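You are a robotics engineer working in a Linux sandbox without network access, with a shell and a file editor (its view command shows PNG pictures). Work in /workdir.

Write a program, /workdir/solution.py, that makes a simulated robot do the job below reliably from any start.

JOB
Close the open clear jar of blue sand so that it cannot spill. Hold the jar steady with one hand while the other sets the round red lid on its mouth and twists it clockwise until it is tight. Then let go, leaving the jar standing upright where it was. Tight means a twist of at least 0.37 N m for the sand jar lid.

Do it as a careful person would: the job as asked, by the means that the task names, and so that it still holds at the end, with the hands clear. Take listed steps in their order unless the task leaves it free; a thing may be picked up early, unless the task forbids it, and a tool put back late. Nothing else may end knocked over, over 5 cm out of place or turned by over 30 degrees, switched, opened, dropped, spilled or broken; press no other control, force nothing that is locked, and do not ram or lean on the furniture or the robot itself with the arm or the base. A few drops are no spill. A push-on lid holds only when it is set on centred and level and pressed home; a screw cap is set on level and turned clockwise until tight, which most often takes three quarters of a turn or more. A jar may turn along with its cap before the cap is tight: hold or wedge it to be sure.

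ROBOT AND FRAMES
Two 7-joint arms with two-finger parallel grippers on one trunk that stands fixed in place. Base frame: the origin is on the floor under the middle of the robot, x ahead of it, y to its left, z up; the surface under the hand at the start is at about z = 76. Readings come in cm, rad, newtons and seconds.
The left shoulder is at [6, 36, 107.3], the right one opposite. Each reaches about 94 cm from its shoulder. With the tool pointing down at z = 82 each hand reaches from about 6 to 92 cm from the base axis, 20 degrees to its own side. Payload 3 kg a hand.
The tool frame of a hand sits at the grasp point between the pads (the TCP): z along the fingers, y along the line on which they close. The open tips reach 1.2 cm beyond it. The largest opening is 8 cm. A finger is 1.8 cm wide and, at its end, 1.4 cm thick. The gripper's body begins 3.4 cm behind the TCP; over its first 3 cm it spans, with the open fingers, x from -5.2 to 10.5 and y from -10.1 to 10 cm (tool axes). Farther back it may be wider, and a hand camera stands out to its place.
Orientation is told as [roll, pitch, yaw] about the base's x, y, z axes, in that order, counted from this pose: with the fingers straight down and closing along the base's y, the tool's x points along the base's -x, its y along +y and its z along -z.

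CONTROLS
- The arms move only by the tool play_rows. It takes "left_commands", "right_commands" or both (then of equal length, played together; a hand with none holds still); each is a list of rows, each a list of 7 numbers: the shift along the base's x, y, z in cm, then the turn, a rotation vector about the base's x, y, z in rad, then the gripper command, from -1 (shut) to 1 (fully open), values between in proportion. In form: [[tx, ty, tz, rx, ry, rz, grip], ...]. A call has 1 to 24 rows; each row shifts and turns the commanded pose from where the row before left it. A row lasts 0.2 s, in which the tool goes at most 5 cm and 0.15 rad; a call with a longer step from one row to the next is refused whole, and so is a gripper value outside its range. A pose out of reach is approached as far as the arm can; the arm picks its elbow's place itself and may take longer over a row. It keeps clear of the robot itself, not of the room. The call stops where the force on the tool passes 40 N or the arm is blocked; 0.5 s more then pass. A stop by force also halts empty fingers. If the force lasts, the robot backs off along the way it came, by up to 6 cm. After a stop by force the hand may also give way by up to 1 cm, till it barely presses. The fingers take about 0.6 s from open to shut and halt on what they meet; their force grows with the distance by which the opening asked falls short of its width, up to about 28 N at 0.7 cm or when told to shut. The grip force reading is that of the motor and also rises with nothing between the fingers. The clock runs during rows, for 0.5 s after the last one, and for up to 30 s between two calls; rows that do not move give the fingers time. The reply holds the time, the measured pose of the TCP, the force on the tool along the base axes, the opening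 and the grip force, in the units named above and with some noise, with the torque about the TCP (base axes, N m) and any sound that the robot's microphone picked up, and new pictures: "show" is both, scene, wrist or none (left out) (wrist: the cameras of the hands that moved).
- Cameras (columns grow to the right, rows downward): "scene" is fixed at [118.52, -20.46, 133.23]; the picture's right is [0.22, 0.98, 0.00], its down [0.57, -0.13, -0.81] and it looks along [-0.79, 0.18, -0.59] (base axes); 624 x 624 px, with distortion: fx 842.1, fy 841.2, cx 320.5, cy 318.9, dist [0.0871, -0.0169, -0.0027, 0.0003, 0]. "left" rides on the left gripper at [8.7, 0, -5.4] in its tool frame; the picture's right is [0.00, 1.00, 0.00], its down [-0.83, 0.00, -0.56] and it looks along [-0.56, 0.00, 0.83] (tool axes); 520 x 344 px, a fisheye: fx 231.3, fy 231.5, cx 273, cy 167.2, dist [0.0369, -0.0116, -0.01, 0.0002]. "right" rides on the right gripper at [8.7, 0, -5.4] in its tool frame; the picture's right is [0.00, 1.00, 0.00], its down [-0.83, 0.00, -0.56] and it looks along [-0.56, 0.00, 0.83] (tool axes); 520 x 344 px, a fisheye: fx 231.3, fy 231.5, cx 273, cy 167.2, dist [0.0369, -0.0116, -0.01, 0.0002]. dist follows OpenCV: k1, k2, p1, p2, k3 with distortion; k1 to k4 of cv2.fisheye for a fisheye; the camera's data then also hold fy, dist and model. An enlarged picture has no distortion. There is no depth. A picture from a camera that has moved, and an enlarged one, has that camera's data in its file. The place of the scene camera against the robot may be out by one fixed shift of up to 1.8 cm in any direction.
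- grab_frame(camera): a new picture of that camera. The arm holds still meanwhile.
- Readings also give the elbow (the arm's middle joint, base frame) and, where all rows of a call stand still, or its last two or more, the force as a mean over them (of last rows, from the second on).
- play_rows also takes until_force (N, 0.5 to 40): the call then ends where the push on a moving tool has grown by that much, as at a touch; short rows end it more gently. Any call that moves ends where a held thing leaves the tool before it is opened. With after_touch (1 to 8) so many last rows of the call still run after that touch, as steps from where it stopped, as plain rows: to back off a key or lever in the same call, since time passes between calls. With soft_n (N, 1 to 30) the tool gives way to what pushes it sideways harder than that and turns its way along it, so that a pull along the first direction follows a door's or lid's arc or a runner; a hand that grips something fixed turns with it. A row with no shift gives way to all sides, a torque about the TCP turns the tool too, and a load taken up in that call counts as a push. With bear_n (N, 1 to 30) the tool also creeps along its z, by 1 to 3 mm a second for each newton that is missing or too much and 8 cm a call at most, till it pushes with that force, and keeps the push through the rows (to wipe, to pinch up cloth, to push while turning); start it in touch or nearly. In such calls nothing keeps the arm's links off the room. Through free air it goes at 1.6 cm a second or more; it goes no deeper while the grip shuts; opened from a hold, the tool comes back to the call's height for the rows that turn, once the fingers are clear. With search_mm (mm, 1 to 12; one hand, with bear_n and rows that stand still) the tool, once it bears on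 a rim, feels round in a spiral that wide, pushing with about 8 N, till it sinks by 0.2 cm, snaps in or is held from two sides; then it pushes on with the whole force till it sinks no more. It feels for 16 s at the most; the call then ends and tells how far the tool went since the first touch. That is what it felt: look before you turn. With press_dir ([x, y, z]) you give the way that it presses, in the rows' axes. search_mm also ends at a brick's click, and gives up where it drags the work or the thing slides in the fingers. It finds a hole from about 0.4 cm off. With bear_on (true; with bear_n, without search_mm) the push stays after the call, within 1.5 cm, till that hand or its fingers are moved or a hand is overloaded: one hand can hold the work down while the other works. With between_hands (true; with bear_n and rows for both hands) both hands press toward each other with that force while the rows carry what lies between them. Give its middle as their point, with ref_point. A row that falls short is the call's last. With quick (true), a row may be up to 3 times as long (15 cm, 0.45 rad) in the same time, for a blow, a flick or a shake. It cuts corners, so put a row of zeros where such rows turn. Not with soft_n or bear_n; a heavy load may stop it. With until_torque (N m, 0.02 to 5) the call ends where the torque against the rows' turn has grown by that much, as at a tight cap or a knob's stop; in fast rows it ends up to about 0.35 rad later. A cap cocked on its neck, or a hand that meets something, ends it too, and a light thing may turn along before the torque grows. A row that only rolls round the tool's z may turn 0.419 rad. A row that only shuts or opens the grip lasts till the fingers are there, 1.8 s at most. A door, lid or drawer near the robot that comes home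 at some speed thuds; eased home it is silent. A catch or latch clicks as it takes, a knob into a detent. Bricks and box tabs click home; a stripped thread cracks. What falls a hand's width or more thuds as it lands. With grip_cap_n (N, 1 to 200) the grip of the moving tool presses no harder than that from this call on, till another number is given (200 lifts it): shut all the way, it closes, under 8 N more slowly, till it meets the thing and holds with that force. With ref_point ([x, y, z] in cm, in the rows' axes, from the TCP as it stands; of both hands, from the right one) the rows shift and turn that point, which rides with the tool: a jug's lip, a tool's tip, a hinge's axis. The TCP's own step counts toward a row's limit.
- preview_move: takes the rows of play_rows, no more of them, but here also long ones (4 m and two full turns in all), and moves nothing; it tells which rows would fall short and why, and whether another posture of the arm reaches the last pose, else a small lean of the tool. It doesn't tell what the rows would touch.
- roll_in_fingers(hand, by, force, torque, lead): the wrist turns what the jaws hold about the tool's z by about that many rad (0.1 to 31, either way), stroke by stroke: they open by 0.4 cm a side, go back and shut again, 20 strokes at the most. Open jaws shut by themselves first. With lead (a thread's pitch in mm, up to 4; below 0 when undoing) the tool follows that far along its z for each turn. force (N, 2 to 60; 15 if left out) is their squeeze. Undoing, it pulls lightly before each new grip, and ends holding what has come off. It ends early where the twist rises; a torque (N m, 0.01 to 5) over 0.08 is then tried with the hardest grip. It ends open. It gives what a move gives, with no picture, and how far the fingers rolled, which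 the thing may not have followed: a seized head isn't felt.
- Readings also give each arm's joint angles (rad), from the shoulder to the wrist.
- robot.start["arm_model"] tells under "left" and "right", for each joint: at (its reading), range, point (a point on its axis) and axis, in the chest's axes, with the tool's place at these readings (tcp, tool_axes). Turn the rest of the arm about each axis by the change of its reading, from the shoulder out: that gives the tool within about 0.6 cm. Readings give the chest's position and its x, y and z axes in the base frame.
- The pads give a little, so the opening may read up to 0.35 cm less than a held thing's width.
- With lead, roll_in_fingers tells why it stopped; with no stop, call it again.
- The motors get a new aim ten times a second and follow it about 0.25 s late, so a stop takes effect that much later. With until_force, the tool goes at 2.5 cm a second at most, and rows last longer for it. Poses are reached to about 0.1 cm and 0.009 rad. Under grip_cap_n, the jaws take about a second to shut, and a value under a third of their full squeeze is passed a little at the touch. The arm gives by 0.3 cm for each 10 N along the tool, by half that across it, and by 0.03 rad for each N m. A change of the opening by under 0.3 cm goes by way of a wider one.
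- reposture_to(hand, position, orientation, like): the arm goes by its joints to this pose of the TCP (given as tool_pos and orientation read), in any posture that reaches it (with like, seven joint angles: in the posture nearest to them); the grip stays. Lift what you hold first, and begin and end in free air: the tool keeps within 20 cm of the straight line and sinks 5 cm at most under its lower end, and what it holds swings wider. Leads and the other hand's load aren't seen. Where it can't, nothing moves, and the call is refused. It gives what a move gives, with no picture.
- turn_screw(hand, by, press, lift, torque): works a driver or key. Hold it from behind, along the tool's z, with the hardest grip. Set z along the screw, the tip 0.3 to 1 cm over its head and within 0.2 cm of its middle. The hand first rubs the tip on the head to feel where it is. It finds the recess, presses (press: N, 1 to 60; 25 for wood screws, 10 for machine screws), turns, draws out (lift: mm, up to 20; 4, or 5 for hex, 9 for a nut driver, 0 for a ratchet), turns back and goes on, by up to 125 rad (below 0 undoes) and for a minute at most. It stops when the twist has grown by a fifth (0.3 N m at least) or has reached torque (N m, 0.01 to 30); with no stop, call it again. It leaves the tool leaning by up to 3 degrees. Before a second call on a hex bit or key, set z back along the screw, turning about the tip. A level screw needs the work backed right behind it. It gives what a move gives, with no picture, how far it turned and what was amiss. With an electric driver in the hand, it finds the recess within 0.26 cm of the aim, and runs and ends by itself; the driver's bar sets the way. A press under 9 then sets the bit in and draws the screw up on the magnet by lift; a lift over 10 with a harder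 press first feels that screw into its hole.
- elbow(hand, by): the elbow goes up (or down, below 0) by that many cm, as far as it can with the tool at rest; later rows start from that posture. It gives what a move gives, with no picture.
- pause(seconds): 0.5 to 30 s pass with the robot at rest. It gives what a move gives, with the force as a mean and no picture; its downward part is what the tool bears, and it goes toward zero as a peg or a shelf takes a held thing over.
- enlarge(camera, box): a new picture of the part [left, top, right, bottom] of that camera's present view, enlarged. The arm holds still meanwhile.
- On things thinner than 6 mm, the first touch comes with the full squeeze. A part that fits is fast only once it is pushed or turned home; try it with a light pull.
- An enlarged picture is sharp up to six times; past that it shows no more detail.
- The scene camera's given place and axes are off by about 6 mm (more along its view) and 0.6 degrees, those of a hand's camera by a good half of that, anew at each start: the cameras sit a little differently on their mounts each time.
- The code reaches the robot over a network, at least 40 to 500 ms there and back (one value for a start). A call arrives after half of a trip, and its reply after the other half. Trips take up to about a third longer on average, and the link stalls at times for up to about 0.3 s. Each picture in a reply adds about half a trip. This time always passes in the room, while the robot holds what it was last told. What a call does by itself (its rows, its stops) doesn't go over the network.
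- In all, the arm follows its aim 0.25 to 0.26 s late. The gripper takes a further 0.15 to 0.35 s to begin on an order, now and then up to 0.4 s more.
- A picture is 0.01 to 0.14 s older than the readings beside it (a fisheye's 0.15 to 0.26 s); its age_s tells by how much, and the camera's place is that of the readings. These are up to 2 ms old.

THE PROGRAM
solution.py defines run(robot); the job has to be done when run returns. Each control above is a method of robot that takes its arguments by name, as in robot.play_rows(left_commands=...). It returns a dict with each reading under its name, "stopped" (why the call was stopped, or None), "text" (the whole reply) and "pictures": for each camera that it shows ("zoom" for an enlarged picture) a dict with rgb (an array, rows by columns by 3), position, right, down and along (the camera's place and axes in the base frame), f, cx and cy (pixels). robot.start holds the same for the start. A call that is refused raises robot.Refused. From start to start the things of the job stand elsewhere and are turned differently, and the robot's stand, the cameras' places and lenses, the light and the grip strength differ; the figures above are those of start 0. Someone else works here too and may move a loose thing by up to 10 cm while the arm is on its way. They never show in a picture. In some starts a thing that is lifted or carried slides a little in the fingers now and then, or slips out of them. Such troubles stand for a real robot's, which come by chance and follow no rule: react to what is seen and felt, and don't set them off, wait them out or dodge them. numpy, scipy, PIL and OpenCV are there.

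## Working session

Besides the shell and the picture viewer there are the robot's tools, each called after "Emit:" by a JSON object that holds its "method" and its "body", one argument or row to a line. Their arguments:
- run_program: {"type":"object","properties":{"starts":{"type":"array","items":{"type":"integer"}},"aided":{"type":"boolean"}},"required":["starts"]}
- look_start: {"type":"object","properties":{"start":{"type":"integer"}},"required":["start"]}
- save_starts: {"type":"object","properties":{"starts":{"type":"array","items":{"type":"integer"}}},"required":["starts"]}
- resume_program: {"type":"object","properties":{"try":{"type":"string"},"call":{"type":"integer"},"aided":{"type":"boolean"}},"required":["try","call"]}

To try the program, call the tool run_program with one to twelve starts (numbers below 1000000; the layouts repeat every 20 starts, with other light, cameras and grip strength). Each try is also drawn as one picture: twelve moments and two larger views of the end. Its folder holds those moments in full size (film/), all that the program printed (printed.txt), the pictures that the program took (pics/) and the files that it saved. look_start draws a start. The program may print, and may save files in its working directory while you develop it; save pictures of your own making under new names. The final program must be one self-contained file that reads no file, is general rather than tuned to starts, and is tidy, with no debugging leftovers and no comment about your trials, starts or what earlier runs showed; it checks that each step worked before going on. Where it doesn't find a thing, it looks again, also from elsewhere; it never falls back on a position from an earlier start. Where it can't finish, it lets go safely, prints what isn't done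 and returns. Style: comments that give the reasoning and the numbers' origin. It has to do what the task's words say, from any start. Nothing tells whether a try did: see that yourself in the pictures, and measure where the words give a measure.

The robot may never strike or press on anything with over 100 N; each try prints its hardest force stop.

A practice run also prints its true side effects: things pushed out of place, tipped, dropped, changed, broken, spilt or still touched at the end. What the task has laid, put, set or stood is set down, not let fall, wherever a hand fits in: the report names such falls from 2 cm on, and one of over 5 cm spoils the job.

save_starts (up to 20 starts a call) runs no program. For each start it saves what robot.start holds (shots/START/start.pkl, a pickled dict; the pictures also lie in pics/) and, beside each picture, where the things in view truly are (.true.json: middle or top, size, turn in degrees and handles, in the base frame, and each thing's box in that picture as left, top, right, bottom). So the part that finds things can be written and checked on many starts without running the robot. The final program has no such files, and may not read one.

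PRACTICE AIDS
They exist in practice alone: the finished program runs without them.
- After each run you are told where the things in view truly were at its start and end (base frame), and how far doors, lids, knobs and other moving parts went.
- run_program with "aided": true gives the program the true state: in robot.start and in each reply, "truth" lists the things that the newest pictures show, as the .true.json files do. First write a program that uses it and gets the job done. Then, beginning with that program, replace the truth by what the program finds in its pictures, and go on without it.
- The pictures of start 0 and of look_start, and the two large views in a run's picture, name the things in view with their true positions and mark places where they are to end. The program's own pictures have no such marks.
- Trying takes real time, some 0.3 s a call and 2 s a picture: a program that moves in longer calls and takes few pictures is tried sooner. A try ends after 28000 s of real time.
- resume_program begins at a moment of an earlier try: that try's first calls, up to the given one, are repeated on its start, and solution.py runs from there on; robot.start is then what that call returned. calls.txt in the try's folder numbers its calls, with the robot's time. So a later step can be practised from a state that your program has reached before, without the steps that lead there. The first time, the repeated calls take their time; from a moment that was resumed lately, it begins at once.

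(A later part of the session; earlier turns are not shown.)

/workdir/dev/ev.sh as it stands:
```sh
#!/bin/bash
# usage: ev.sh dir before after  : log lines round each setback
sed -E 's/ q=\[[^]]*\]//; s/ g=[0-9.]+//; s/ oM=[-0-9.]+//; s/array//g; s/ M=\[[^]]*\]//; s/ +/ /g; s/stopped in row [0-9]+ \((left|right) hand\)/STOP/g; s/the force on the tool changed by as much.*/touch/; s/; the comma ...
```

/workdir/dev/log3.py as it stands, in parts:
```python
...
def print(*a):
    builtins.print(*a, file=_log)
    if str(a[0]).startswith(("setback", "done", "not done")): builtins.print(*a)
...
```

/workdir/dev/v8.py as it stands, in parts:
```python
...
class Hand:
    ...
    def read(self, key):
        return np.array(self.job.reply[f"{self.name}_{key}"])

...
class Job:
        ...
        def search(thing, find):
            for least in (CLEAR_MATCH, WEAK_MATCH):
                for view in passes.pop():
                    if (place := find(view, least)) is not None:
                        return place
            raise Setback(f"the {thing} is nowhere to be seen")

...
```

```bash
cd /workdir && bash dev/ev.sh runs/025_start48 12 0 | head -13 | cut -c1-175; echo -----; bash dev/ev.sh runs/025_start63 6 24 | head -31 | cut -c1-165; grep -c . runs/025_start63/log.txt; grep "heard" runs/025_start63/log.txt | cut -c1-60
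```

```text
== hover_over_lid t=4
 . t=6.7 l p=[69.92 4.85 96.19] F=[-0.3 0.7 -0.2] w=8.02 
 . t=7.8 l p=[69.89 4.91 96.04] F=[-0.32 0.13 0.17] w=8.02 
LID t=8 (([69.91, 4.96, 76.71]), ([-0.09, -0.04, 0.01])) L[70.0, 5.0, 76.7]y-90t0 J[82.3, 2.8, 81.4]y-13t0
 . t=13.6 l p=[69.69 5.07 84.1 ] F=[ 0.5 0.4 -0.6] w=8.02 
 . t=14.7 l p=[69.69 5.08 84.11] F=[ 0.1 -0.15 -0.09] w=8.02 
LID t=15 (([69.93, 5. , 76.71]), ([-0.07, 0. , 0.01])) L[70.0, 5.0, 76.7]y-90t0 J[82.3, 2.8, 81.4]y-13t0
 . t=17.4 l p=[69.76 5.28 79.78] F=[-0.5 -0.5 0.6] w=8.02 
 . t=18.4 l p=[69.76 5.26 79.82] F=[ 0.1 0.11 -0.05] w=8.02 
FIT t=18 [69.99 5. 76.68] err [-0.01 0. -0.02] inhand [-0.23 -0.28 3.13] tilt [-0.3 0.06] w 8.02 L[70.0, 5.0, 76.7]y-90t0 J[82.3, 2.8, 81.4]y-13t0
 . t=19.9 l p=[70.03 4.94 79.93] F=[ 1.2 -1.1 -0.3] w=8.02 
 . t=22.9 l p=[70.06 4.69 78.34] F=[-0.3 -0.1 0.5] w=8.02 STOP: touch
setback: a finger landed on the lid
-----
 . t=71.2 r p=[65.8 -8.81 81.62] F=[ 0.04 -0.33 0.04] w=7.4 
MOUTH t=71 [66.29 -8.24 86.9 ] [ 0.09 -0.04 0.1 ] inhand [5.28 0.03 0.54] L[59.0, 20.2, 89.7]y-90t0 J[66.2, -8.2, 81.4]y-175t0
 . t=74.5 l p=[66.15 -7.56 88.76] F=[ 0.1 -0.4 -0.9] w=7.39 
 . t=75.8 l p=[66.16 -7.56 88.77] F=[-0.19 -0.02 -0.12] w=7.99 
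 . t=77.8 l p=[66.31 -7.49 89.35] F=[-0.39 0.79 5.4 ] w=0.01 
== bring_lid_over_mouth t=78
setback: the lid has left the fingers
== clear_hands t=78
== leave_lid t=78
 . t=80.3 l p=[66.28 -7.47 89.43] F=[-0.09 -0.16 0.29] w=7.97 
 . t=82.0 l p=[66.28 -7.2 95.97] F=[ 0.4 -0.2 0.5] w=7.97 
 . t=84.8 l p=[59.18 20.31 96.16] F=[-0.2 1.1 1.6] w=7.97 
== leave_jar t=85
 . t=86.3 r p=[65.79 -8.81 81.61] F=[ 0.11 0.17 -0.13] w=8.0 
 . t=89.3 r p=[ 59.55 -17.91 81.63] F=[-0.1 0.1 -0.2] w=8.0 
 . t=91.8 r p=[ 59.55 -18.04 96.07] F=[0.9 0.5 0.3] w=8.0 
 . t=96.2 r p=[ 51.78 -27.97 96.03] F=[ 1. 1.3 -1. ] w=8.0 
== close_jar t=96
== survey t=96
 . t=97.3 l p=[59.2 20.32 96.14] F=[ 0.11 0. -0.28] w=7.97 
LID t=97 (([65.43, 1.69, 76.71]), ([-0.17, -0.11, 0.01])) L[65.6, 1.8, 76.7]y129t180 J[66.2, -8.2, 81.4]y-175t0
== make_room t=97
== pick_lid t=97
== grip_lid t=97
== hover_over_lid t=97
 . t=99.8 l p=[65.6 2.04 96.14] F=[-0.3 -0.7 -0.1] w=7.97 
 . t=100.8 l p=[65.56 2.04 96.16] F=[ 0.11 0.16 -0.08] w=7.97 
LID t=101 (([65.63, 1.78, 76.71]), ([ 0.03, -0.02, 0.01])) L[65.6, 1.8, 76.7]y129t180 J[66.2, -8.2, 81.4]y-175t0
 . t=106.7 l p=[65.69 2.2 84.37] F=[ 0.6 -0.7 0.3] w=7.97 
 . t=107.8 l p=[65.68 2.19 84.37] F=[ 0.13 -0.26 0.11] w=7.97 
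LID t=108 (([65.66, 1.68, 76.71]), ([ 0.06, -0.12, 0.01])) L[65.6, 1.8, 76.7]y129t180 J[66.2, -8.2, 81.4]y-175t0
339
```

```bash
cd /workdir && cat > dev/t17.py <<'EOF'
import re,glob,sys,numpy as np
np.set_printoptions(precision=2,suppress=True,linewidth=200)
E=[];S=[]
for f in sum([glob.glob(f'runs/{n}*/log.txt') for n in sys.argv[1:]],[]):
    L=open(f).read().split('\n')
    for i,l in enumerate(L):
        m=re.match(r'FIT t=\d+ \[([^]]*)\] err .* inhand \[([^]]*)\].* w ([\d.]+)',l)
        if not m or float(m[3])<7.9: continue
        c=np.array(m[1].split(),float); ih=np.array(m[2].split(),float)
        if c[2]>77.5 or abs(ih[2]-3.2)>0.6: continue
        P=[]
        for k in L[i+1:i+8]:
            mm=re.search(r' l p=\[([^]]*)\]',k)
            if not mm: break
            P.append(np.array(mm[1].split(),float))
            if P[-1][2]<78.5: break
        if len(P)>1 and P[-1][2]<78.5: E.append(P[-1][:2]-c[:2]); S.append(P[-2][:2]-c[:2])
E=np.array(E);S=np.array(S); print(len(E),'settled',S.mean(0),S.std(0),'end',E.mean(0),E.std(0),'|y| sorted',np.sort(abs(E[:,1]))[-12:])
EOF
python3 dev/t17.py 016 018 019; python3 dev/t17.py 020 023 024 025
```

```text
58 settled [-0.04  0.03] [0.07 0.07] end [-0.04  0.02] [0.08 0.09] |y| sorted [0.1  0.1  0.12 0.12 0.13 0.14 0.15 0.15 0.16 0.18 0.22 0.32]
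83 settled [-0.05  0.01] [0.05 0.06] end [-0.04  0.01] [0.08 0.1 ] |y| sorted [0.15 0.15 0.16 0.16 0.17 0.17 0.18 0.18 0.18 0.19 0.19 0.31]
```

```bash
cd /workdir && cp dev/v8.py solution.py && python3 -m pyflakes solution.py 2>&1 | head; grep -n -i "truth\|open(\|trial\|start [0-9]" solution.py; sed -n '/def survey/,/def note_lid/p' solution.py; sed -n '/def close_jar/,/def attempt/p' solution.py
```

```text
python3.13: No module named pyflakes
    def survey(self):
        """Find the jar, and the lid unless it is in the hand. A weak match counts only if no view has a clear one."""
        passes = list(itertools.tee(self.views(), 4))  # each view is taken only once, when it is first needed

        def search(thing, find):
            for least in (CLEAR_MATCH, WEAK_MATCH):
                for view in passes.pop():
                    if (place := find(view, least)) is not None:
                        return place
            raise Setback(f"the {thing} is nowhere to be seen")

        def find_lid_for_sure(view, least):
            """From afar its size is a poor guide to its height, so the line of sight to the mouth has to agree."""
            if (lid := find_lid(view, least)) is None:
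                return None
            sight = lid - view.origin
            over_mouth = distance(lid + sight * (LID_ON_RIM - lid[2]) / sight[2], self.jar) < JAR_R + 1
            return lid if over_mouth == (lid[2] > LID_ON_TABLE) else None

        self.jar = search("jar", find_sand)
        if not self.capper.holding:
            self.lid = search("lid", find_lid_for_sure)
            self.lid_on_jar = self.lid[2] > LID_ON_TABLE

    # Taking the lid

    def seat_yaw(self):
        return bearing(self.holder.axes[:, 2]) + SEAT_YAW

    def hover_over_lid(self):
        """Come down over the lid in two stages, looking before each. Gives its pose, or None to begin anew."""
        hand = self.capper
        if self.holder.holding:
            axes = pointing_down(self.seat_yaw())
        else:
            axes, gap = plan_pick(self.lid, self.jar, hand.shoulder)
            if gap < 0.4 and not self.lid_on_jar:
                raise Setback("the jar leaves the hand no room at the lid")
        hand.go(np.r_[self.lid[:2], HIGH_Z], axes)
        for above in (7.5, 3.2):  # at the last stage the tips are 1.3 cm above the lid
            view = hand.look()
            lid, jar = find_lid(view), None if self.lid_on_jar else find_sand(view)
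            if lid is None or self.holder.holding and lid[2] == LID_ON_TABLE:
                raise Setback("the lid is no longer under the hand")
            # A hand's camera places a far thing to about 1 cm. If one is off by much more, the plan no longer holds.
            moved = np.linalg.norm(lid - self.lid) > 2.5 or jar is not None and distance(jar, self.jar) > 2.5
            self.lid, self.lid_on_jar, self.jar = lid, lid[2] > LID_ON_TABLE, self.jar if jar is None else jar
            if moved:
                return None
            hand.go(self.lid + above * UP, until_force=GUARD)
        view = hand.look()
        if (pose := fit_lid(view, self.lid, UP)) is not None:
            self.upside_down = lies_upside_down(view, *pose)
        return pose

    def grip_lid(self):
        hand = self.capper
        for _ in range(4):
            hand.rise(HIGH_Z)
            if (pose := self.hover_over_lid()) is not None:
                break
        else:
            raise Setback("the lid could not be made out from close by")
        lid, axis = pose
        self.lid = lid = np.r_[lid[:2], max(lid[2], LID_ON_TABLE)]
        if axis[2] > LEVEL or self.holder.holding:  # beside the holder there is no room to lean
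            axis = UP
        else:  # it lies askew on something and would spring out of upright fingers, so the hand leans with it
            hand.go(lid + 3.2 * axis, tilt_to(axis) @ hand.axes, turn=0.07, until_force=GUARD)
        hand.settle(lid + 3.2 * axis)
        if hand.feel(lid + LID_DEPTH * axis):
            if (hand.place - lid) @ axis > 1.5:  # the tips, 1.2 cm beyond the TCP, are still level with its top
                raise Setback("a finger landed on the lid")
            hand.settle(lid + ((hand.place - lid) @ axis + 0.2) * axis)  # so that the fingers close freely
        hand.grasp("lid")
        self.note_lid(lid, axis)
        self.check_lid_in_hand()

    def note_lid(self, centre, axis):
    def close_jar(self):
        """Do whatever is still to be done."""
        self.survey()
        if self.tightness is None:
            self.make_room()
            if not (self.capper.holding or self.lid_on_jar and self.turned > 0):
                self.pick_lid()
            self.hold_jar(self.holder, HOLD_Z)
            self.bring_jar_in_reach()
            if self.lid_on_jar:
                self.lid = np.r_[self.jar, self.lid[2]]
                self.grip_lid()
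            else:
                self.bring_lid_over_mouth()
            if self.upside_down:
                self.turn_lid_over()
                raise Setback("the lid lay upside down and had to be turned over")
            self.seat_lid()
            self.twist_lid()
            self.leave_lid()
        self.return_jar()
        centre, axis = self.see_lid(np.r_[self.home, self.lid[2]])
        if distance(centre, self.home) > 1.5 or axis[2] < LEVEL:
            raise Setback("the closed jar does not stand upright at its place")
        self.keeper.wait_aside()

    def attempt(self, step):
```

Emit:
{"method": "run_program", "body": {
  "starts": [100,102,103,104,105,106,107,108,109,110]
}}

```text
start 100: the program ran to its end; ended at 203 s after 117 calls; force stops 0; side effects: none; picture: runs/026_start100/film.png
truly, at the start (base frame, cm): sand jar lid middle [70.0, 5.0, 76.7], turned -90.0 degrees; jar of blue sand middle [77.0, -5.4, 81.4], turned -138.0 degrees; green mat middle [79.8, 28.6, 76.1], its own corners [[87.3, 13.5, 76.1], [86.4, 43.5, 76.1], [85.8, 43.8, 76.3], [86.8, 13.8, 76.3]], 52% lying open; small usb plug middle [64.6, 57.7, 76.3], turned -30.0 degrees
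truly, at the end (base frame, cm): sand jar lid middle [76.9, -5.4, 86.5], turned 59.0 degrees; jar of blue sand middle [76.9, -5.4, 81.4], turned -137.0 degrees; green mat middle [79.8, 28.6, 76.1], its own corners [[87.3, 13.5, 76.1], [86.4, 43.5, 76.1], [85.8, 43.8, 76.3], [86.8, 13.8, 76.3]], 52% lying open; top stock drawer middle [69.0, -32.0, 61.4], slid to 0.0 (shut 0.0, open 47.5); small usb plug middle [64.6, 57.7, 76.3], turned -30.0 degrees
truly, parts that move: top stock drawer slides from 0 (shut) to 475 (open) mm: 0 at the start, 0 to 0 on the way, 0 at the end
done: the lid is tight at 0.57 N m and the jar stands where it was

start 102: the program ran to its end; ended at 204 s after 116 calls; force stops 0; side effects: none; picture: runs/026_start102/film.png
truly, at the start (base frame, cm): sand jar lid middle [70.0, 0.0, 76.7], turned -90.0 degrees; jar of blue sand middle [77.1, -14.9, 81.4], turned 65.0 degrees; green mat middle [79.8, 23.6, 76.1], its own corners [[87.3, 8.5, 76.1], [86.4, 38.5, 76.1], [85.8, 38.8, 76.3], [86.8, 8.8, 76.3]], 52% lying open
truly, at the end (base frame, cm): sand jar lid middle [77.1, -15.0, 86.4], turned 48.0 degrees; jar of blue sand middle [77.1, -15.0, 81.4], turned 70.0 degrees; green mat middle [79.8, 23.6, 76.1], its own corners [[87.3, 8.5, 76.1], [86.4, 38.5, 76.1], [85.8, 38.8, 76.3], [86.8, 8.8, 76.3]], 52% lying open; small usb plug middle [64.6, 52.7, 76.3], turned -30.0 degrees; top stock drawer middle [69.0, -37.0, 61.4], slid to 0.0 (shut 0.0, open 47.5); usb lead middle [75.3, 58.3, 76.2]
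truly, parts that move: top stock drawer slides from 0 (shut) to 475 (open) mm: 0 at the start, 0 to 0 on the way, 0 at the end
done: the lid is tight at 0.57 N m and the jar stands where it was

start 103: the program ran to its end; ended at 247 s after 151 calls; force stops 0; side effects: none; picture: runs/026_start103/film.png
truly, at the start (base frame, cm): sand jar lid middle [65.0, 5.0, 76.7], turned -90.0 degrees; jar of blue sand middle [68.5, -13.0, 81.4], turned -180.0 degrees; green mat middle [74.8, 28.6, 76.1], its own corners [[82.3, 13.5, 76.1], [81.4, 43.5, 76.1], [80.8, 43.8, 76.3], [81.8, 13.8, 76.3]], 52% lying open; small usb plug middle [59.6, 57.7, 76.3], turned -30.0 degrees
truly, at the end (base frame, cm): sand jar lid middle [68.5, -13.0, 86.4], turned 20.0 degrees; jar of blue sand middle [68.5, -13.0, 81.4], turned -180.0 degrees; green mat middle [74.8, 28.6, 76.1], its own corners [[82.3, 13.5, 76.1], [81.4, 43.5, 76.1], [80.8, 43.8, 76.3], [81.8, 13.8, 76.3]], 52% lying open; small usb plug middle [59.6, 57.7, 76.3], turned -30.0 degrees
setback: the left hand was stopped (stopped in row 3 (left hand): the held thing left the tool; the commanded pose is now the measured one)
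setback: the left hand was stopped (stopped in row 6 (left hand): the held thing left the tool; the commanded pose is now the measured one)
done: the lid is tight at 0.63 N m and the jar stands where it was

start 104: the program ran to its end; ended at 286 s after 156 calls; force stops 0; side effects: none; picture: runs/026_start104/film.png
truly, at the start (base frame, cm): sand jar lid middle [70.0, 5.0, 76.7], turned -90.0 degrees; jar of blue sand middle [74.1, -23.0, 81.4], turned 10.0 degrees; green mat middle [79.8, 28.6, 76.1], its own corners [[87.3, 13.5, 76.1], [86.4, 43.5, 76.1], [85.8, 43.8, 76.3], [86.8, 13.8, 76.3]], 52% lying open
truly, at the end (base frame, cm): sand jar lid middle [74.1, -22.6, 86.4], turned 17.0 degrees; jar of blue sand middle [74.1, -22.6, 81.4], turned 20.0 degrees; green mat middle [79.8, 28.6, 76.1], its own corners [[87.3, 13.5, 76.1], [86.4, 43.5, 76.1], [85.8, 43.8, 76.3], [86.8, 13.8, 76.3]], 52% lying open; top stock drawer middle [69.0, -32.0, 61.4], slid to 0.0 (shut 0.0, open 47.5); small usb plug middle [64.6, 57.7, 76.3], turned -30.0 degrees
truly, parts that move: top stock drawer slides from 0 (shut) to 475 (open) mm: 0 at the start, 0 to 0 on the way, 0 at the end
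setback: the left hand was stopped (stopped in row 9 (left hand): the held thing left the tool; the commanded pose is now the measured one)
done: the lid is tight at 0.57 N m and the jar stands where it was

start 105: the program ran to its end; ended at 172 s after 108 calls; force stops 0; side effects: none; picture: runs/026_start105/film.png
truly, at the start (base frame, cm): sand jar lid middle [70.0, 5.0, 76.7], turned -90.0 degrees; jar of blue sand middle [61.0, -10.0, 81.4], turned -90.0 degrees; green mat middle [79.8, 28.6, 76.1], its own corners [[87.3, 13.5, 76.1], [86.4, 43.5, 76.1], [85.8, 43.8, 76.3], [86.8, 13.8, 76.3]], 52% lying open
truly, at the end (base frame, cm): sand jar lid middle [61.1, -10.0, 86.4], turned 38.0 degrees; jar of blue sand middle [61.1, -10.0, 81.4], turned -90.0 degrees; green mat middle [79.8, 28.6, 76.1], its own corners [[87.3, 13.5, 76.1], [86.4, 43.5, 76.1], [85.8, 43.8, 76.3], [86.8, 13.8, 76.3]], 52% lying open; top stock drawer middle [69.0, -32.0, 61.4], slid to 0.0 (shut 0.0, open 47.5); small usb plug middle [64.6, 57.7, 76.3], turned -30.0 degrees
truly, parts that move: top stock drawer slides from 0 (shut) to 475 (open) mm: 0 at the start, 0 to 0 on the way, 0 at the end
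done: the lid is tight at 0.61 N m and the jar stands where it was

start 106: the program ran to its end; ended at 181 s after 117 calls; force stops 0; side effects: none; picture: runs/026_start106/film.png
truly, at the start (base frame, cm): sand jar lid middle [65.0, 5.0, 76.7], turned -90.0 degrees; jar of blue sand middle [75.7, -7.1, 81.4], turned 33.0 degrees; green mat middle [74.8, 28.6, 76.1], its own corners [[82.3, 13.5, 76.1], [81.4, 43.5, 76.1], [80.8, 43.8, 76.3], [81.8, 13.8, 76.3]], 52% lying open
truly, at the end (base frame, cm): sand jar lid middle [75.7, -7.0, 86.5], turned 39.0 degrees; jar of blue sand middle [75.7, -7.0, 81.4], turned 32.0 degrees; green mat middle [74.8, 28.6, 76.1], its own corners [[82.3, 13.5, 76.1], [81.4, 43.5, 76.1], [80.8, 43.8, 76.3], [81.8, 13.8, 76.3]], 52% lying open; small usb plug middle [59.6, 57.7, 76.3], turned -30.0 degrees
done: the lid is tight at 0.56 N m and the jar stands where it was

start 107: the program ran to its end; ended at 205 s after 134 calls; force stops 0; side effects: none; picture: runs/026_start107/film.png
truly, at the start (base frame, cm): sand jar lid middle [65.0, 0.0, 76.7], turned -90.0 degrees; jar of blue sand middle [72.8, -22.2, 81.4], turned -42.0 degrees; green mat middle [74.8, 23.6, 76.1], its own corners [[82.3, 8.5, 76.1], [81.4, 38.5, 76.1], [80.8, 38.8, 76.3], [81.8, 8.8, 76.3]], 52% lying open
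truly, at the end (base frame, cm): sand jar lid middle [72.9, -22.1, 86.4], turned 12.0 degrees; jar of blue sand middle [72.9, -22.1, 81.4], turned -41.0 degrees; green mat middle [74.8, 23.6, 76.1], its own corners [[82.3, 8.5, 76.1], [81.4, 38.5, 76.1], [80.8, 38.8, 76.3], [81.8, 8.8, 76.3]], 52% lying open; small usb plug middle [59.6, 52.7, 76.3], turned -30.0 degrees; usb lead middle [70.3, 58.3, 76.2]
truly, parts that move: top stock drawer slides from 0 (shut) to 475 (open) mm: 0 at the start, 0 to 0 on the way, 0 at the end
setback: the left hand was stopped (stopped in row 7 (left hand): the held thing left the tool; the commanded pose is now the measured one)
done: the lid is tight at 0.59 N m and the jar stands where it was

start 108: the program ran to its end; ended at 190 s after 119 calls; force stops 0; side effects: none; picture: runs/026_start108/film.png
truly, at the start (base frame, cm): sand jar lid middle [70.0, 5.0, 76.7], turned -90.0 degrees; jar of blue sand middle [82.3, 2.8, 81.4], turned -13.0 degrees; green mat middle [79.8, 28.6, 76.1], its own corners [[87.3, 13.5, 76.1], [86.4, 43.5, 76.1], [85.8, 43.8, 76.3], [86.8, 13.8, 76.3]], 52% lying open
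truly, at the end (base frame, cm): sand jar lid middle [82.4, 2.8, 86.4], turned 39.0 degrees; jar of blue sand middle [82.4, 2.8, 81.4], turned -20.0 degrees; green mat middle [79.8, 28.6, 76.1], its own corners [[87.3, 13.5, 76.1], [86.4, 43.5, 76.1], [85.8, 43.8, 76.3], [86.8, 13.8, 76.3]], 52% lying open; top stock drawer middle [69.0, -32.0, 61.4], slid to 0.0 (shut 0.0, open 47.5); small usb plug middle [64.6, 57.7, 76.3], turned -30.0 degrees
truly, parts that move: top stock drawer slides from 0 (shut) to 475 (open) mm: 0 at the start, 0 to 0 on the way, 0 at the end
done: the lid is tight at 0.56 N m and the jar stands where it was

start 109: the program ran to its end; ended at 191 s after 117 calls; force stops 0; side effects: none; picture: runs/026_start109/film.png
truly, at the start (base frame, cm): sand jar lid middle [65.0, 5.0, 76.7], turned -90.0 degrees; jar of blue sand middle [80.6, -25.9, 81.4], turned 154.0 degrees; green mat middle [74.8, 28.6, 76.1], its own corners [[82.3, 13.5, 76.1], [81.4, 43.5, 76.1], [80.8, 43.8, 76.3], [81.8, 13.8, 76.3]], 52% lying open
truly, at the end (base frame, cm): sand jar lid middle [80.6, -25.8, 86.4], turned 29.0 degrees; jar of blue sand middle [80.6, -25.8, 81.4], turned 154.0 degrees; green mat middle [74.8, 28.6, 76.1], its own corners [[82.3, 13.5, 76.1], [81.4, 43.5, 76.1], [80.8, 43.8, 76.3], [81.8, 13.8, 76.3]], 52% lying open; small usb plug middle [59.6, 57.7, 76.3], turned -30.0 degrees
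done: the lid is tight at 0.59 N m and the jar stands where it was

start 110: the program ran to its end; ended at 178 s after 118 calls; force stops 0; side effects: none; picture: runs/026_start110/film.png
truly, at the start (base frame, cm): sand jar lid middle [70.0, 10.0, 76.7], turned -90.0 degrees; jar of blue sand middle [80.2, 6.5, 81.4], turned 13.0 degrees; green mat middle [79.8, 33.6, 76.1], its own corners [[87.3, 18.5, 76.1], [86.4, 48.5, 76.1], [85.8, 48.8, 76.3], [86.8, 18.8, 76.3]], 52% lying open; small usb plug middle [64.6, 62.7, 76.3], turned -30.0 degrees
truly, at the end (base frame, cm): sand jar lid middle [80.4, 6.6, 86.4], turned 28.0 degrees; jar of blue sand middle [80.4, 6.6, 81.4], turned 13.0 degrees; green mat middle [79.8, 33.6, 76.1], its own corners [[87.3, 18.5, 76.1], [86.4, 48.5, 76.1], [85.8, 48.8, 76.3], [86.8, 18.8, 76.3]], 52% lying open; top stock drawer middle [69.0, -27.0, 61.4], slid to 0.0 (shut 0.0, open 47.5); small usb plug middle [64.6, 62.7, 76.3], turned -30.0 degrees
truly, parts that move: top stock drawer slides from 0 (shut) to 475 (open) mm: 0 at the start, 0 to 0 on the way, 0 at the end
done: the lid is tight at 0.62 N m and the jar stands where it was
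```

View /workdir/runs/026_start104/film.png

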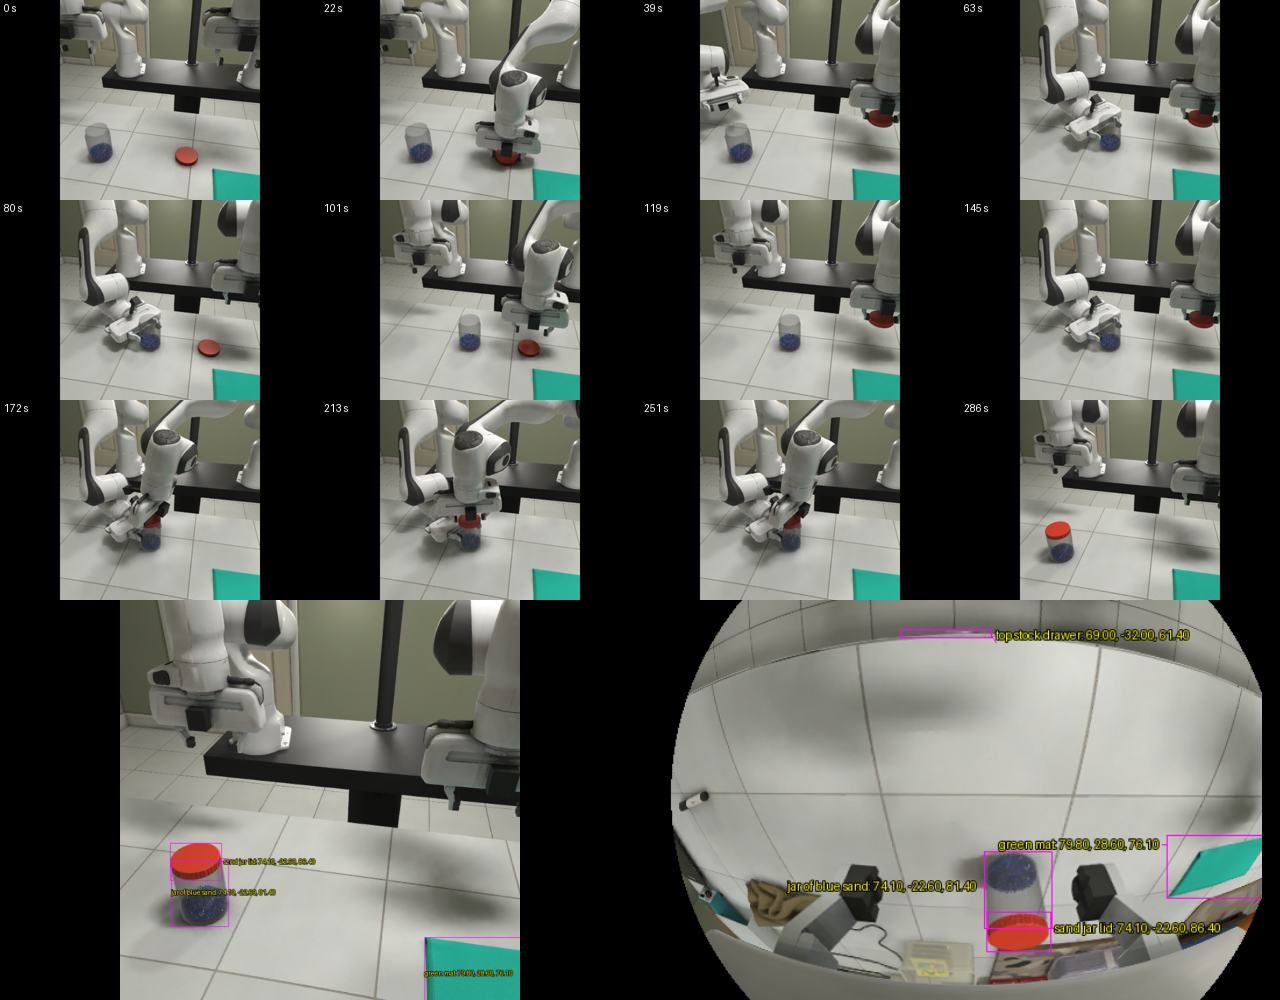

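Emit:
{"method": "run_program", "body": {
  "starts": [111,112,113,114,115,116,117,118,119,101]
}}

```text
start 111: the program ran to its end; ended at 188 s after 118 calls; force stops 0; side effects: none; picture: runs/027_start111/film.png
truly, at the start (base frame, cm): sand jar lid middle [70.0, 5.0, 76.7], turned -90.0 degrees; jar of blue sand middle [80.6, -15.6, 81.4], turned 59.0 degrees; green mat middle [79.8, 28.6, 76.1], its own corners [[87.3, 13.5, 76.1], [86.4, 43.5, 76.1], [85.8, 43.8, 76.3], [86.8, 13.8, 76.3]], 52% lying open
truly, at the end (base frame, cm): sand jar lid middle [80.5, -15.6, 86.4], turned 30.0 degrees; jar of blue sand middle [80.5, -15.6, 81.4], turned 60.0 degrees; green mat middle [79.8, 28.6, 76.1], its own corners [[87.3, 13.5, 76.1], [86.4, 43.5, 76.1], [85.8, 43.8, 76.3], [86.8, 13.8, 76.3]], 52% lying open; top stock drawer middle [69.0, -32.0, 61.4], slid to 0.0 (shut 0.0, open 47.5); small usb plug middle [64.6, 57.7, 76.3], turned -30.0 degrees
truly, parts that move: top stock drawer slides from 0 (shut) to 475 (open) mm: 0 at the start, 0 to 0 on the way, 0 at the end
done: the lid is tight at 0.59 N m and the jar stands where it was

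start 112: the program ran to its end; ended at 175 s after 117 calls; force stops 0; side effects: none; picture: runs/027_start112/film.png
truly, at the start (base frame, cm): sand jar lid middle [70.0, 10.0, 76.7], turned -90.0 degrees; jar of blue sand middle [81.8, 10.2, 81.4], turned -134.0 degrees; green mat middle [79.8, 33.6, 76.1], its own corners [[87.3, 18.5, 76.1], [86.4, 48.5, 76.1], [85.8, 48.8, 76.3], [86.8, 18.8, 76.3]], 52% lying open
truly, at the end (base frame, cm): sand jar lid middle [81.9, 10.2, 86.4], turned 8.0 degrees; jar of blue sand middle [81.9, 10.2, 81.4], turned -141.0 degrees; green mat middle [79.8, 33.6, 76.1], its own corners [[87.3, 18.5, 76.1], [86.4, 48.5, 76.1], [85.8, 48.8, 76.3], [86.8, 18.8, 76.3]], 52% lying open; small usb plug middle [64.6, 62.7, 76.3], turned -30.0 degrees; top stock drawer middle [69.0, -27.0, 61.4], slid to 0.0 (shut 0.0, open 47.5); usb lead middle [75.3, 68.3, 76.2]
truly, parts that move: top stock drawer slides from 0 (shut) to 475 (open) mm: 0 at the start, 0 to 0 on the way, 0 at the end
done: the lid is tight at 0.59 N m and the jar stands where it was

start 113: the program ran to its end; ended at 180 s after 116 calls; force stops 0; side effects: none; picture: runs/027_start113/film.png
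truly, at the start (base frame, cm): sand jar lid middle [70.0, 5.0, 76.7], turned -90.0 degrees; jar of blue sand middle [70.8, -22.8, 81.4], turned 140.0 degrees; green mat middle [79.8, 28.6, 76.1], its own corners [[87.3, 13.5, 76.1], [86.4, 43.5, 76.1], [85.8, 43.8, 76.3], [86.8, 13.8, 76.3]], 52% lying open
truly, at the end (base frame, cm): sand jar lid middle [70.9, -23.1, 86.5], turned 26.0 degrees; jar of blue sand middle [70.9, -23.1, 81.4], turned 140.0 degrees; green mat middle [79.8, 28.6, 76.1], its own corners [[87.3, 13.5, 76.1], [86.4, 43.5, 76.1], [85.8, 43.8, 76.3], [86.8, 13.8, 76.3]], 52% lying open; top stock drawer middle [69.0, -32.0, 61.4], slid to 0.0 (shut 0.0, open 47.5); small usb plug middle [64.6, 57.7, 76.3], turned -30.0 degrees
truly, parts that move: top stock drawer slides from 0 (shut) to 475 (open) mm: 0 at the start, 0 to 0 on the way, 0 at the end
done: the lid is tight at 0.57 N m and the jar stands where it was

start 114: the program ran to its end; ended at 199 s after 119 calls; force stops 0; side effects: none; picture: runs/027_start114/film.png
truly, at the start (base frame, cm): sand jar lid middle [65.0, 0.0, 76.7], turned -90.0 degrees; jar of blue sand middle [76.4, -8.7, 81.4], turned -173.0 degrees; green mat middle [74.8, 23.6, 76.1], its own corners [[82.3, 8.5, 76.1], [81.4, 38.5, 76.1], [80.8, 38.8, 76.3], [81.8, 8.8, 76.3]], 52% lying open
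truly, at the end (base frame, cm): sand jar lid middle [76.5, -8.6, 86.4], turned 24.0 degrees; jar of blue sand middle [76.5, -8.6, 81.4], turned -179.0 degrees; green mat middle [74.8, 23.6, 76.1], its own corners [[82.3, 8.5, 76.1], [81.4, 38.5, 76.1], [80.8, 38.8, 76.3], [81.8, 8.8, 76.3]], 52% lying open; small usb plug middle [59.6, 52.7, 76.3], turned -30.0 degrees; usb lead middle [70.3, 58.3, 76.2]
done: the lid is tight at 0.60 N m and the jar stands where it was

start 115: the program ran to its end; ended at 191 s after 107 calls; force stops 0; side effects: none; picture: runs/027_start115/film.png
truly, at the start (base frame, cm): sand jar lid middle [65.0, 10.0, 76.7], turned -90.0 degrees; jar of blue sand middle [56.7, -5.0, 81.4], turned -90.0 degrees; green mat middle [74.8, 33.6, 76.1], its own corners [[82.3, 18.5, 76.1], [81.4, 48.5, 76.1], [80.8, 48.8, 76.3], [81.8, 18.8, 76.3]], 52% lying open
truly, at the end (base frame, cm): sand jar lid middle [56.7, -5.0, 86.5], turned 48.0 degrees; jar of blue sand middle [56.7, -5.0, 81.4], turned -90.0 degrees; green mat middle [74.8, 33.6, 76.1], its own corners [[82.3, 18.5, 76.1], [81.4, 48.5, 76.1], [80.8, 48.8, 76.3], [81.8, 18.8, 76.3]], 52% lying open
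done: the lid is tight at 0.60 N m and the jar stands where it was

start 116: the program ran to its end; ended at 173 s after 117 calls; force stops 0; side effects: none; picture: runs/027_start116/film.png
truly, at the start (base frame, cm): sand jar lid middle [65.0, 5.0, 76.7], turned -90.0 degrees; jar of blue sand middle [73.1, -16.8, 81.4], turned 41.0 degrees; green mat middle [74.8, 28.6, 76.1], its own corners [[82.3, 13.5, 76.1], [81.4, 43.5, 76.1], [80.8, 43.8, 76.3], [81.8, 13.8, 76.3]], 52% lying open
truly, at the end (base frame, cm): sand jar lid middle [73.1, -16.6, 86.4], turned 30.0 degrees; jar of blue sand middle [73.1, -16.6, 81.4], turned 42.0 degrees; green mat middle [74.8, 28.6, 76.1], its own corners [[82.3, 13.5, 76.1], [81.4, 43.5, 76.1], [80.8, 43.8, 76.3], [81.8, 13.8, 76.3]], 52% lying open; small usb plug middle [59.6, 57.7, 76.3], turned -30.0 degrees
done: the lid is tight at 0.65 N m and the jar stands where it was

start 117: the program ran to its end; ended at 189 s after 117 calls; force stops 0; side effects: none; picture: runs/027_start117/film.png
truly, at the start (base frame, cm): sand jar lid middle [75.0, 10.0, 76.7], turned -90.0 degrees; jar of blue sand middle [83.6, -2.5, 81.4], turned 120.0 degrees
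truly, at the end (base frame, cm): sand jar lid middle [83.6, -2.8, 86.4], turned 46.0 degrees; jar of blue sand middle [83.6, -2.8, 81.4], turned 120.0 degrees; green mat middle [84.8, 33.6, 76.1], its own corners [[92.3, 18.5, 76.1], [91.4, 48.5, 76.1], [90.8, 48.8, 76.3], [91.8, 18.8, 76.3]], 52% lying open; top stock drawer middle [74.0, -27.0, 61.4], slid to 0.0 (shut 0.0, open 47.5)
truly, parts that move: top stock drawer slides from 0 (shut) to 475 (open) mm: 0 at the start, 0 to 0 on the way, 0 at the end
done: the lid is tight at 0.60 N m and the jar stands where it was

start 118: the program ran to its end; ended at 179 s after 118 calls; force stops 0; side effects: none; picture: runs/027_start118/film.png
truly, at the start (base frame, cm): sand jar lid middle [70.0, 5.0, 76.7], turned -90.0 degrees; jar of blue sand middle [86.3, -4.2, 81.4], turned 150.0 degrees; green mat middle [79.8, 28.6, 76.1], its own corners [[87.3, 13.5, 76.1], [86.4, 43.5, 76.1], [85.8, 43.8, 76.3], [86.8, 13.8, 76.3]], 52% lying open; small usb plug middle [64.6, 57.7, 76.3], turned -30.0 degrees
truly, at the end (base frame, cm): sand jar lid middle [86.2, -4.1, 86.4], turned 34.0 degrees; jar of blue sand middle [86.2, -4.1, 81.4], turned 151.0 degrees; green mat middle [79.8, 28.6, 76.1], its own corners [[87.3, 13.5, 76.1], [86.4, 43.5, 76.1], [85.8, 43.8, 76.3], [86.8, 13.8, 76.3]], 52% lying open; top stock drawer middle [69.0, -32.0, 61.4], slid to 0.0 (shut 0.0, open 47.5); small usb plug middle [64.6, 57.7, 76.3], turned -30.0 degrees
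truly, parts that move: top stock drawer slides from 0 (shut) to 475 (open) mm: 0 at the start, 0 to 0 on the way, 0 at the end
done: the lid is tight at 0.59 N m and the jar stands where it was

start 119: the program ran to its end; ended at 180 s after 117 calls; force stops 0; side effects: none; picture: runs/027_start119/film.png
truly, at the start (base frame, cm): sand jar lid middle [65.0, 5.0, 76.7], turned -90.0 degrees; jar of blue sand middle [70.8, -12.5, 81.4], turned -123.0 degrees; green mat middle [74.8, 28.6, 76.1], its own corners [[82.3, 13.5, 76.1], [81.4, 43.5, 76.1], [80.8, 43.8, 76.3], [81.8, 13.8, 76.3]], 52% lying open
truly, at the end (base frame, cm): sand jar lid middle [70.5, -12.3, 86.4], turned 34.0 degrees; jar of blue sand middle [70.5, -12.3, 81.4], turned -123.0 degrees; green mat middle [74.8, 28.6, 76.1], its own corners [[82.3, 13.5, 76.1], [81.4, 43.5, 76.1], [80.8, 43.8, 76.3], [81.8, 13.8, 76.3]], 52% lying open; small usb plug middle [59.6, 57.7, 76.3], turned -30.0 degrees
truly, parts that move: top stock drawer slides from 0 (shut) to 475 (open) mm: 0 at the start, 0 to 0 on the way, 0 at the end
done: the lid is tight at 0.62 N m and the jar stands where it was

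start 101: the program ran to its end; ended at 354 s after 209 calls; force stops 0; side effects: none; picture: runs/027_start101/film.png
truly, at the start (base frame, cm): sand jar lid middle [50.0, 15.0, 76.7], turned -90.0 degrees; jar of blue sand middle [71.4, -15.4, 81.4], turned 50.0 degrees; sand strip in the sealed kit middle [84.2, -27.7, 80.3], turned -90.0 degrees; green mat middle [59.8, 38.6, 76.1], its own corners [[67.3, 23.5, 76.1], [66.4, 53.5, 76.1], [65.8, 53.8, 76.3], [66.8, 23.8, 76.3]], 52% lying open; stick in the sealed kit middle [86.3, -27.7, 80.1], turned -90.0 degrees; card in the sealed kit middle [86.5, -27.7, 80.0], its own corners [[80.6, -31.6, 80.0], [92.4, -31.6, 80.0], [92.4, -23.9, 80.1], [80.6, -23.9, 80.0]], 100% lying open; top finished kit middle [86.9, -27.7, 80.1], its own corners [[80.3, -23.0, 80.0], [80.4, -32.4, 79.9], [93.9, -32.4, 80.1], [93.8, -23.0, 80.2]], 100% lying open; stiff sealed kit middle [86.9, -27.6, 79.1], turned 0.0 degrees; stiff sealed kit middle [86.5, -27.7, 79.7], turned -180.0 degrees; stiff sealed kit middle [86.6, -27.6, 77.9], turned 0.0 degrees; cream tub middle [87.5, -25.4, 79.6], turned -90.0 degrees; stiff sealed kit middle [86.7, -27.6, 76.7], turned 0.0 degrees; stiff sealed kit middle [87.1, -27.5, 78.5], turned -180.0 degrees; stiff sealed kit middle [87.1, -27.6, 77.3], turned -180.0 degrees; charging lead middle [86.7, -37.7, 76.5]; olive towel middle [69.5, -60.1, 78.1], its own corners [[68.7, -60.1, 76.3], [65.6, -69.6, 76.3], [77.4, -67.1, 78.0], [64.4, -46.7, 76.3]], 33% lying open
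truly, at the end (base frame, cm): sand jar lid middle [71.4, -15.3, 86.4], turned 16.0 degrees; jar of blue sand middle [71.4, -15.3, 81.4], turned 50.0 degrees; green mat middle [59.8, 38.6, 76.1], its own corners [[67.3, 23.5, 76.1], [66.4, 53.5, 76.1], [65.8, 53.8, 76.3], [66.8, 23.8, 76.3]], 52% lying open; sand strip in the sealed kit middle [84.2, -27.7, 80.3], turned -90.0 degrees; stick in the sealed kit middle [86.3, -27.7, 80.1], turned -90.0 degrees; card in the sealed kit middle [86.5, -27.7, 80.0], its own corners [[80.6, -31.6, 80.0], [92.4, -31.6, 80.0], [92.4, -23.9, 80.1], [80.6, -23.9, 80.0]], 100% lying open; top finished kit middle [86.9, -27.7, 80.1], its own corners [[80.3, -23.0, 80.0], [80.4, -32.4, 79.9], [93.9, -32.4, 80.1], [93.8, -23.0, 80.2]], 100% lying open; stiff sealed kit middle [86.9, -27.6, 79.1], turned 0.0 degrees; stiff sealed kit middle [86.6, -27.6, 77.9], turned 0.0 degrees; stiff sealed kit middle [86.5, -27.7, 79.7], turned -180.0 degrees; top clear bag middle [91.1, 20.8, 83.7], its own corners [[85.7, 14.4, 83.0], [95.0, 13.5, 83.1], [96.4, 26.8, 84.2], [87.0, 27.6, 83.8]], 100% lying open; stiff sealed kit middle [86.7, -27.6, 76.7], turned 0.0 degrees; cream tub middle [87.5, -25.4, 79.6], turned -90.0 degrees; stiff sealed kit middle [87.1, -27.5, 78.5], turned -180.0 degrees; stiff sealed kit middle [87.1, -27.6, 77.3], turned -180.0 degrees; clear bag middle [92.7, 17.3, 82.9], its own corners [[85.4, 21.6, 82.9], [85.9, 12.2, 82.9], [99.5, 12.9, 82.9], [99.0, 22.3, 82.9]], 100% lying open
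setback: the left hand was stopped (stopped in row 8 (left hand): the held thing left the tool; the commanded pose is now the measured one)
setback: the left hand was stopped (stopped in row 9 (left hand): the held thing left the tool; the commanded pose is now the measured one)
setback: the left hand was stopped (stopped in row 6 (left hand): the held thing left the tool; the commanded pose is now the measured one)
done: the lid is tight at 0.59 N m and the jar stands where it was
```

```bash
cd /workdir && cmp solution.py dev/v8.py && python3 - <<'EOF'
import ast,re
s=open('solution.py').read(); t=ast.parse(s)
names=set()
for n in ast.walk(t):
    if isinstance(n,(ast.FunctionDef,ast.ClassDef)): names.add(n.name)
    if isinstance(n,ast.Name) and isinstance(n.ctx,ast.Store): names.add(n.id)
    if isinstance(n,ast.Attribute) and isinstance(n.ctx,ast.Store): names.add(n.attr)
    if isinstance(n,(ast.Import,ast.ImportFrom)): names|={(a.asname or a.name) for a in n.names}
print('used once only:',[n for n in names if len(re.findall(r'\b'+n+r'\b',s))<2])
print(len(s.split('\n')),'lines; longest',max(map(len,s.split('\n'))))
print([l.strip() for l in s.split('\n') if 'print(' in l])
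EOF
```

```text
used once only: ['run']
936 lines; longest 120
['print("setback:", trouble)', 'print("not done: the lid is not screwed tight on the jar")', 'print("not done: the lid is tight, but the jar was not seen to stand upright at its place")', 'print(f"done: the lid is tight at {job.tightness:.2f} N m and the jar stands where it was")']
```

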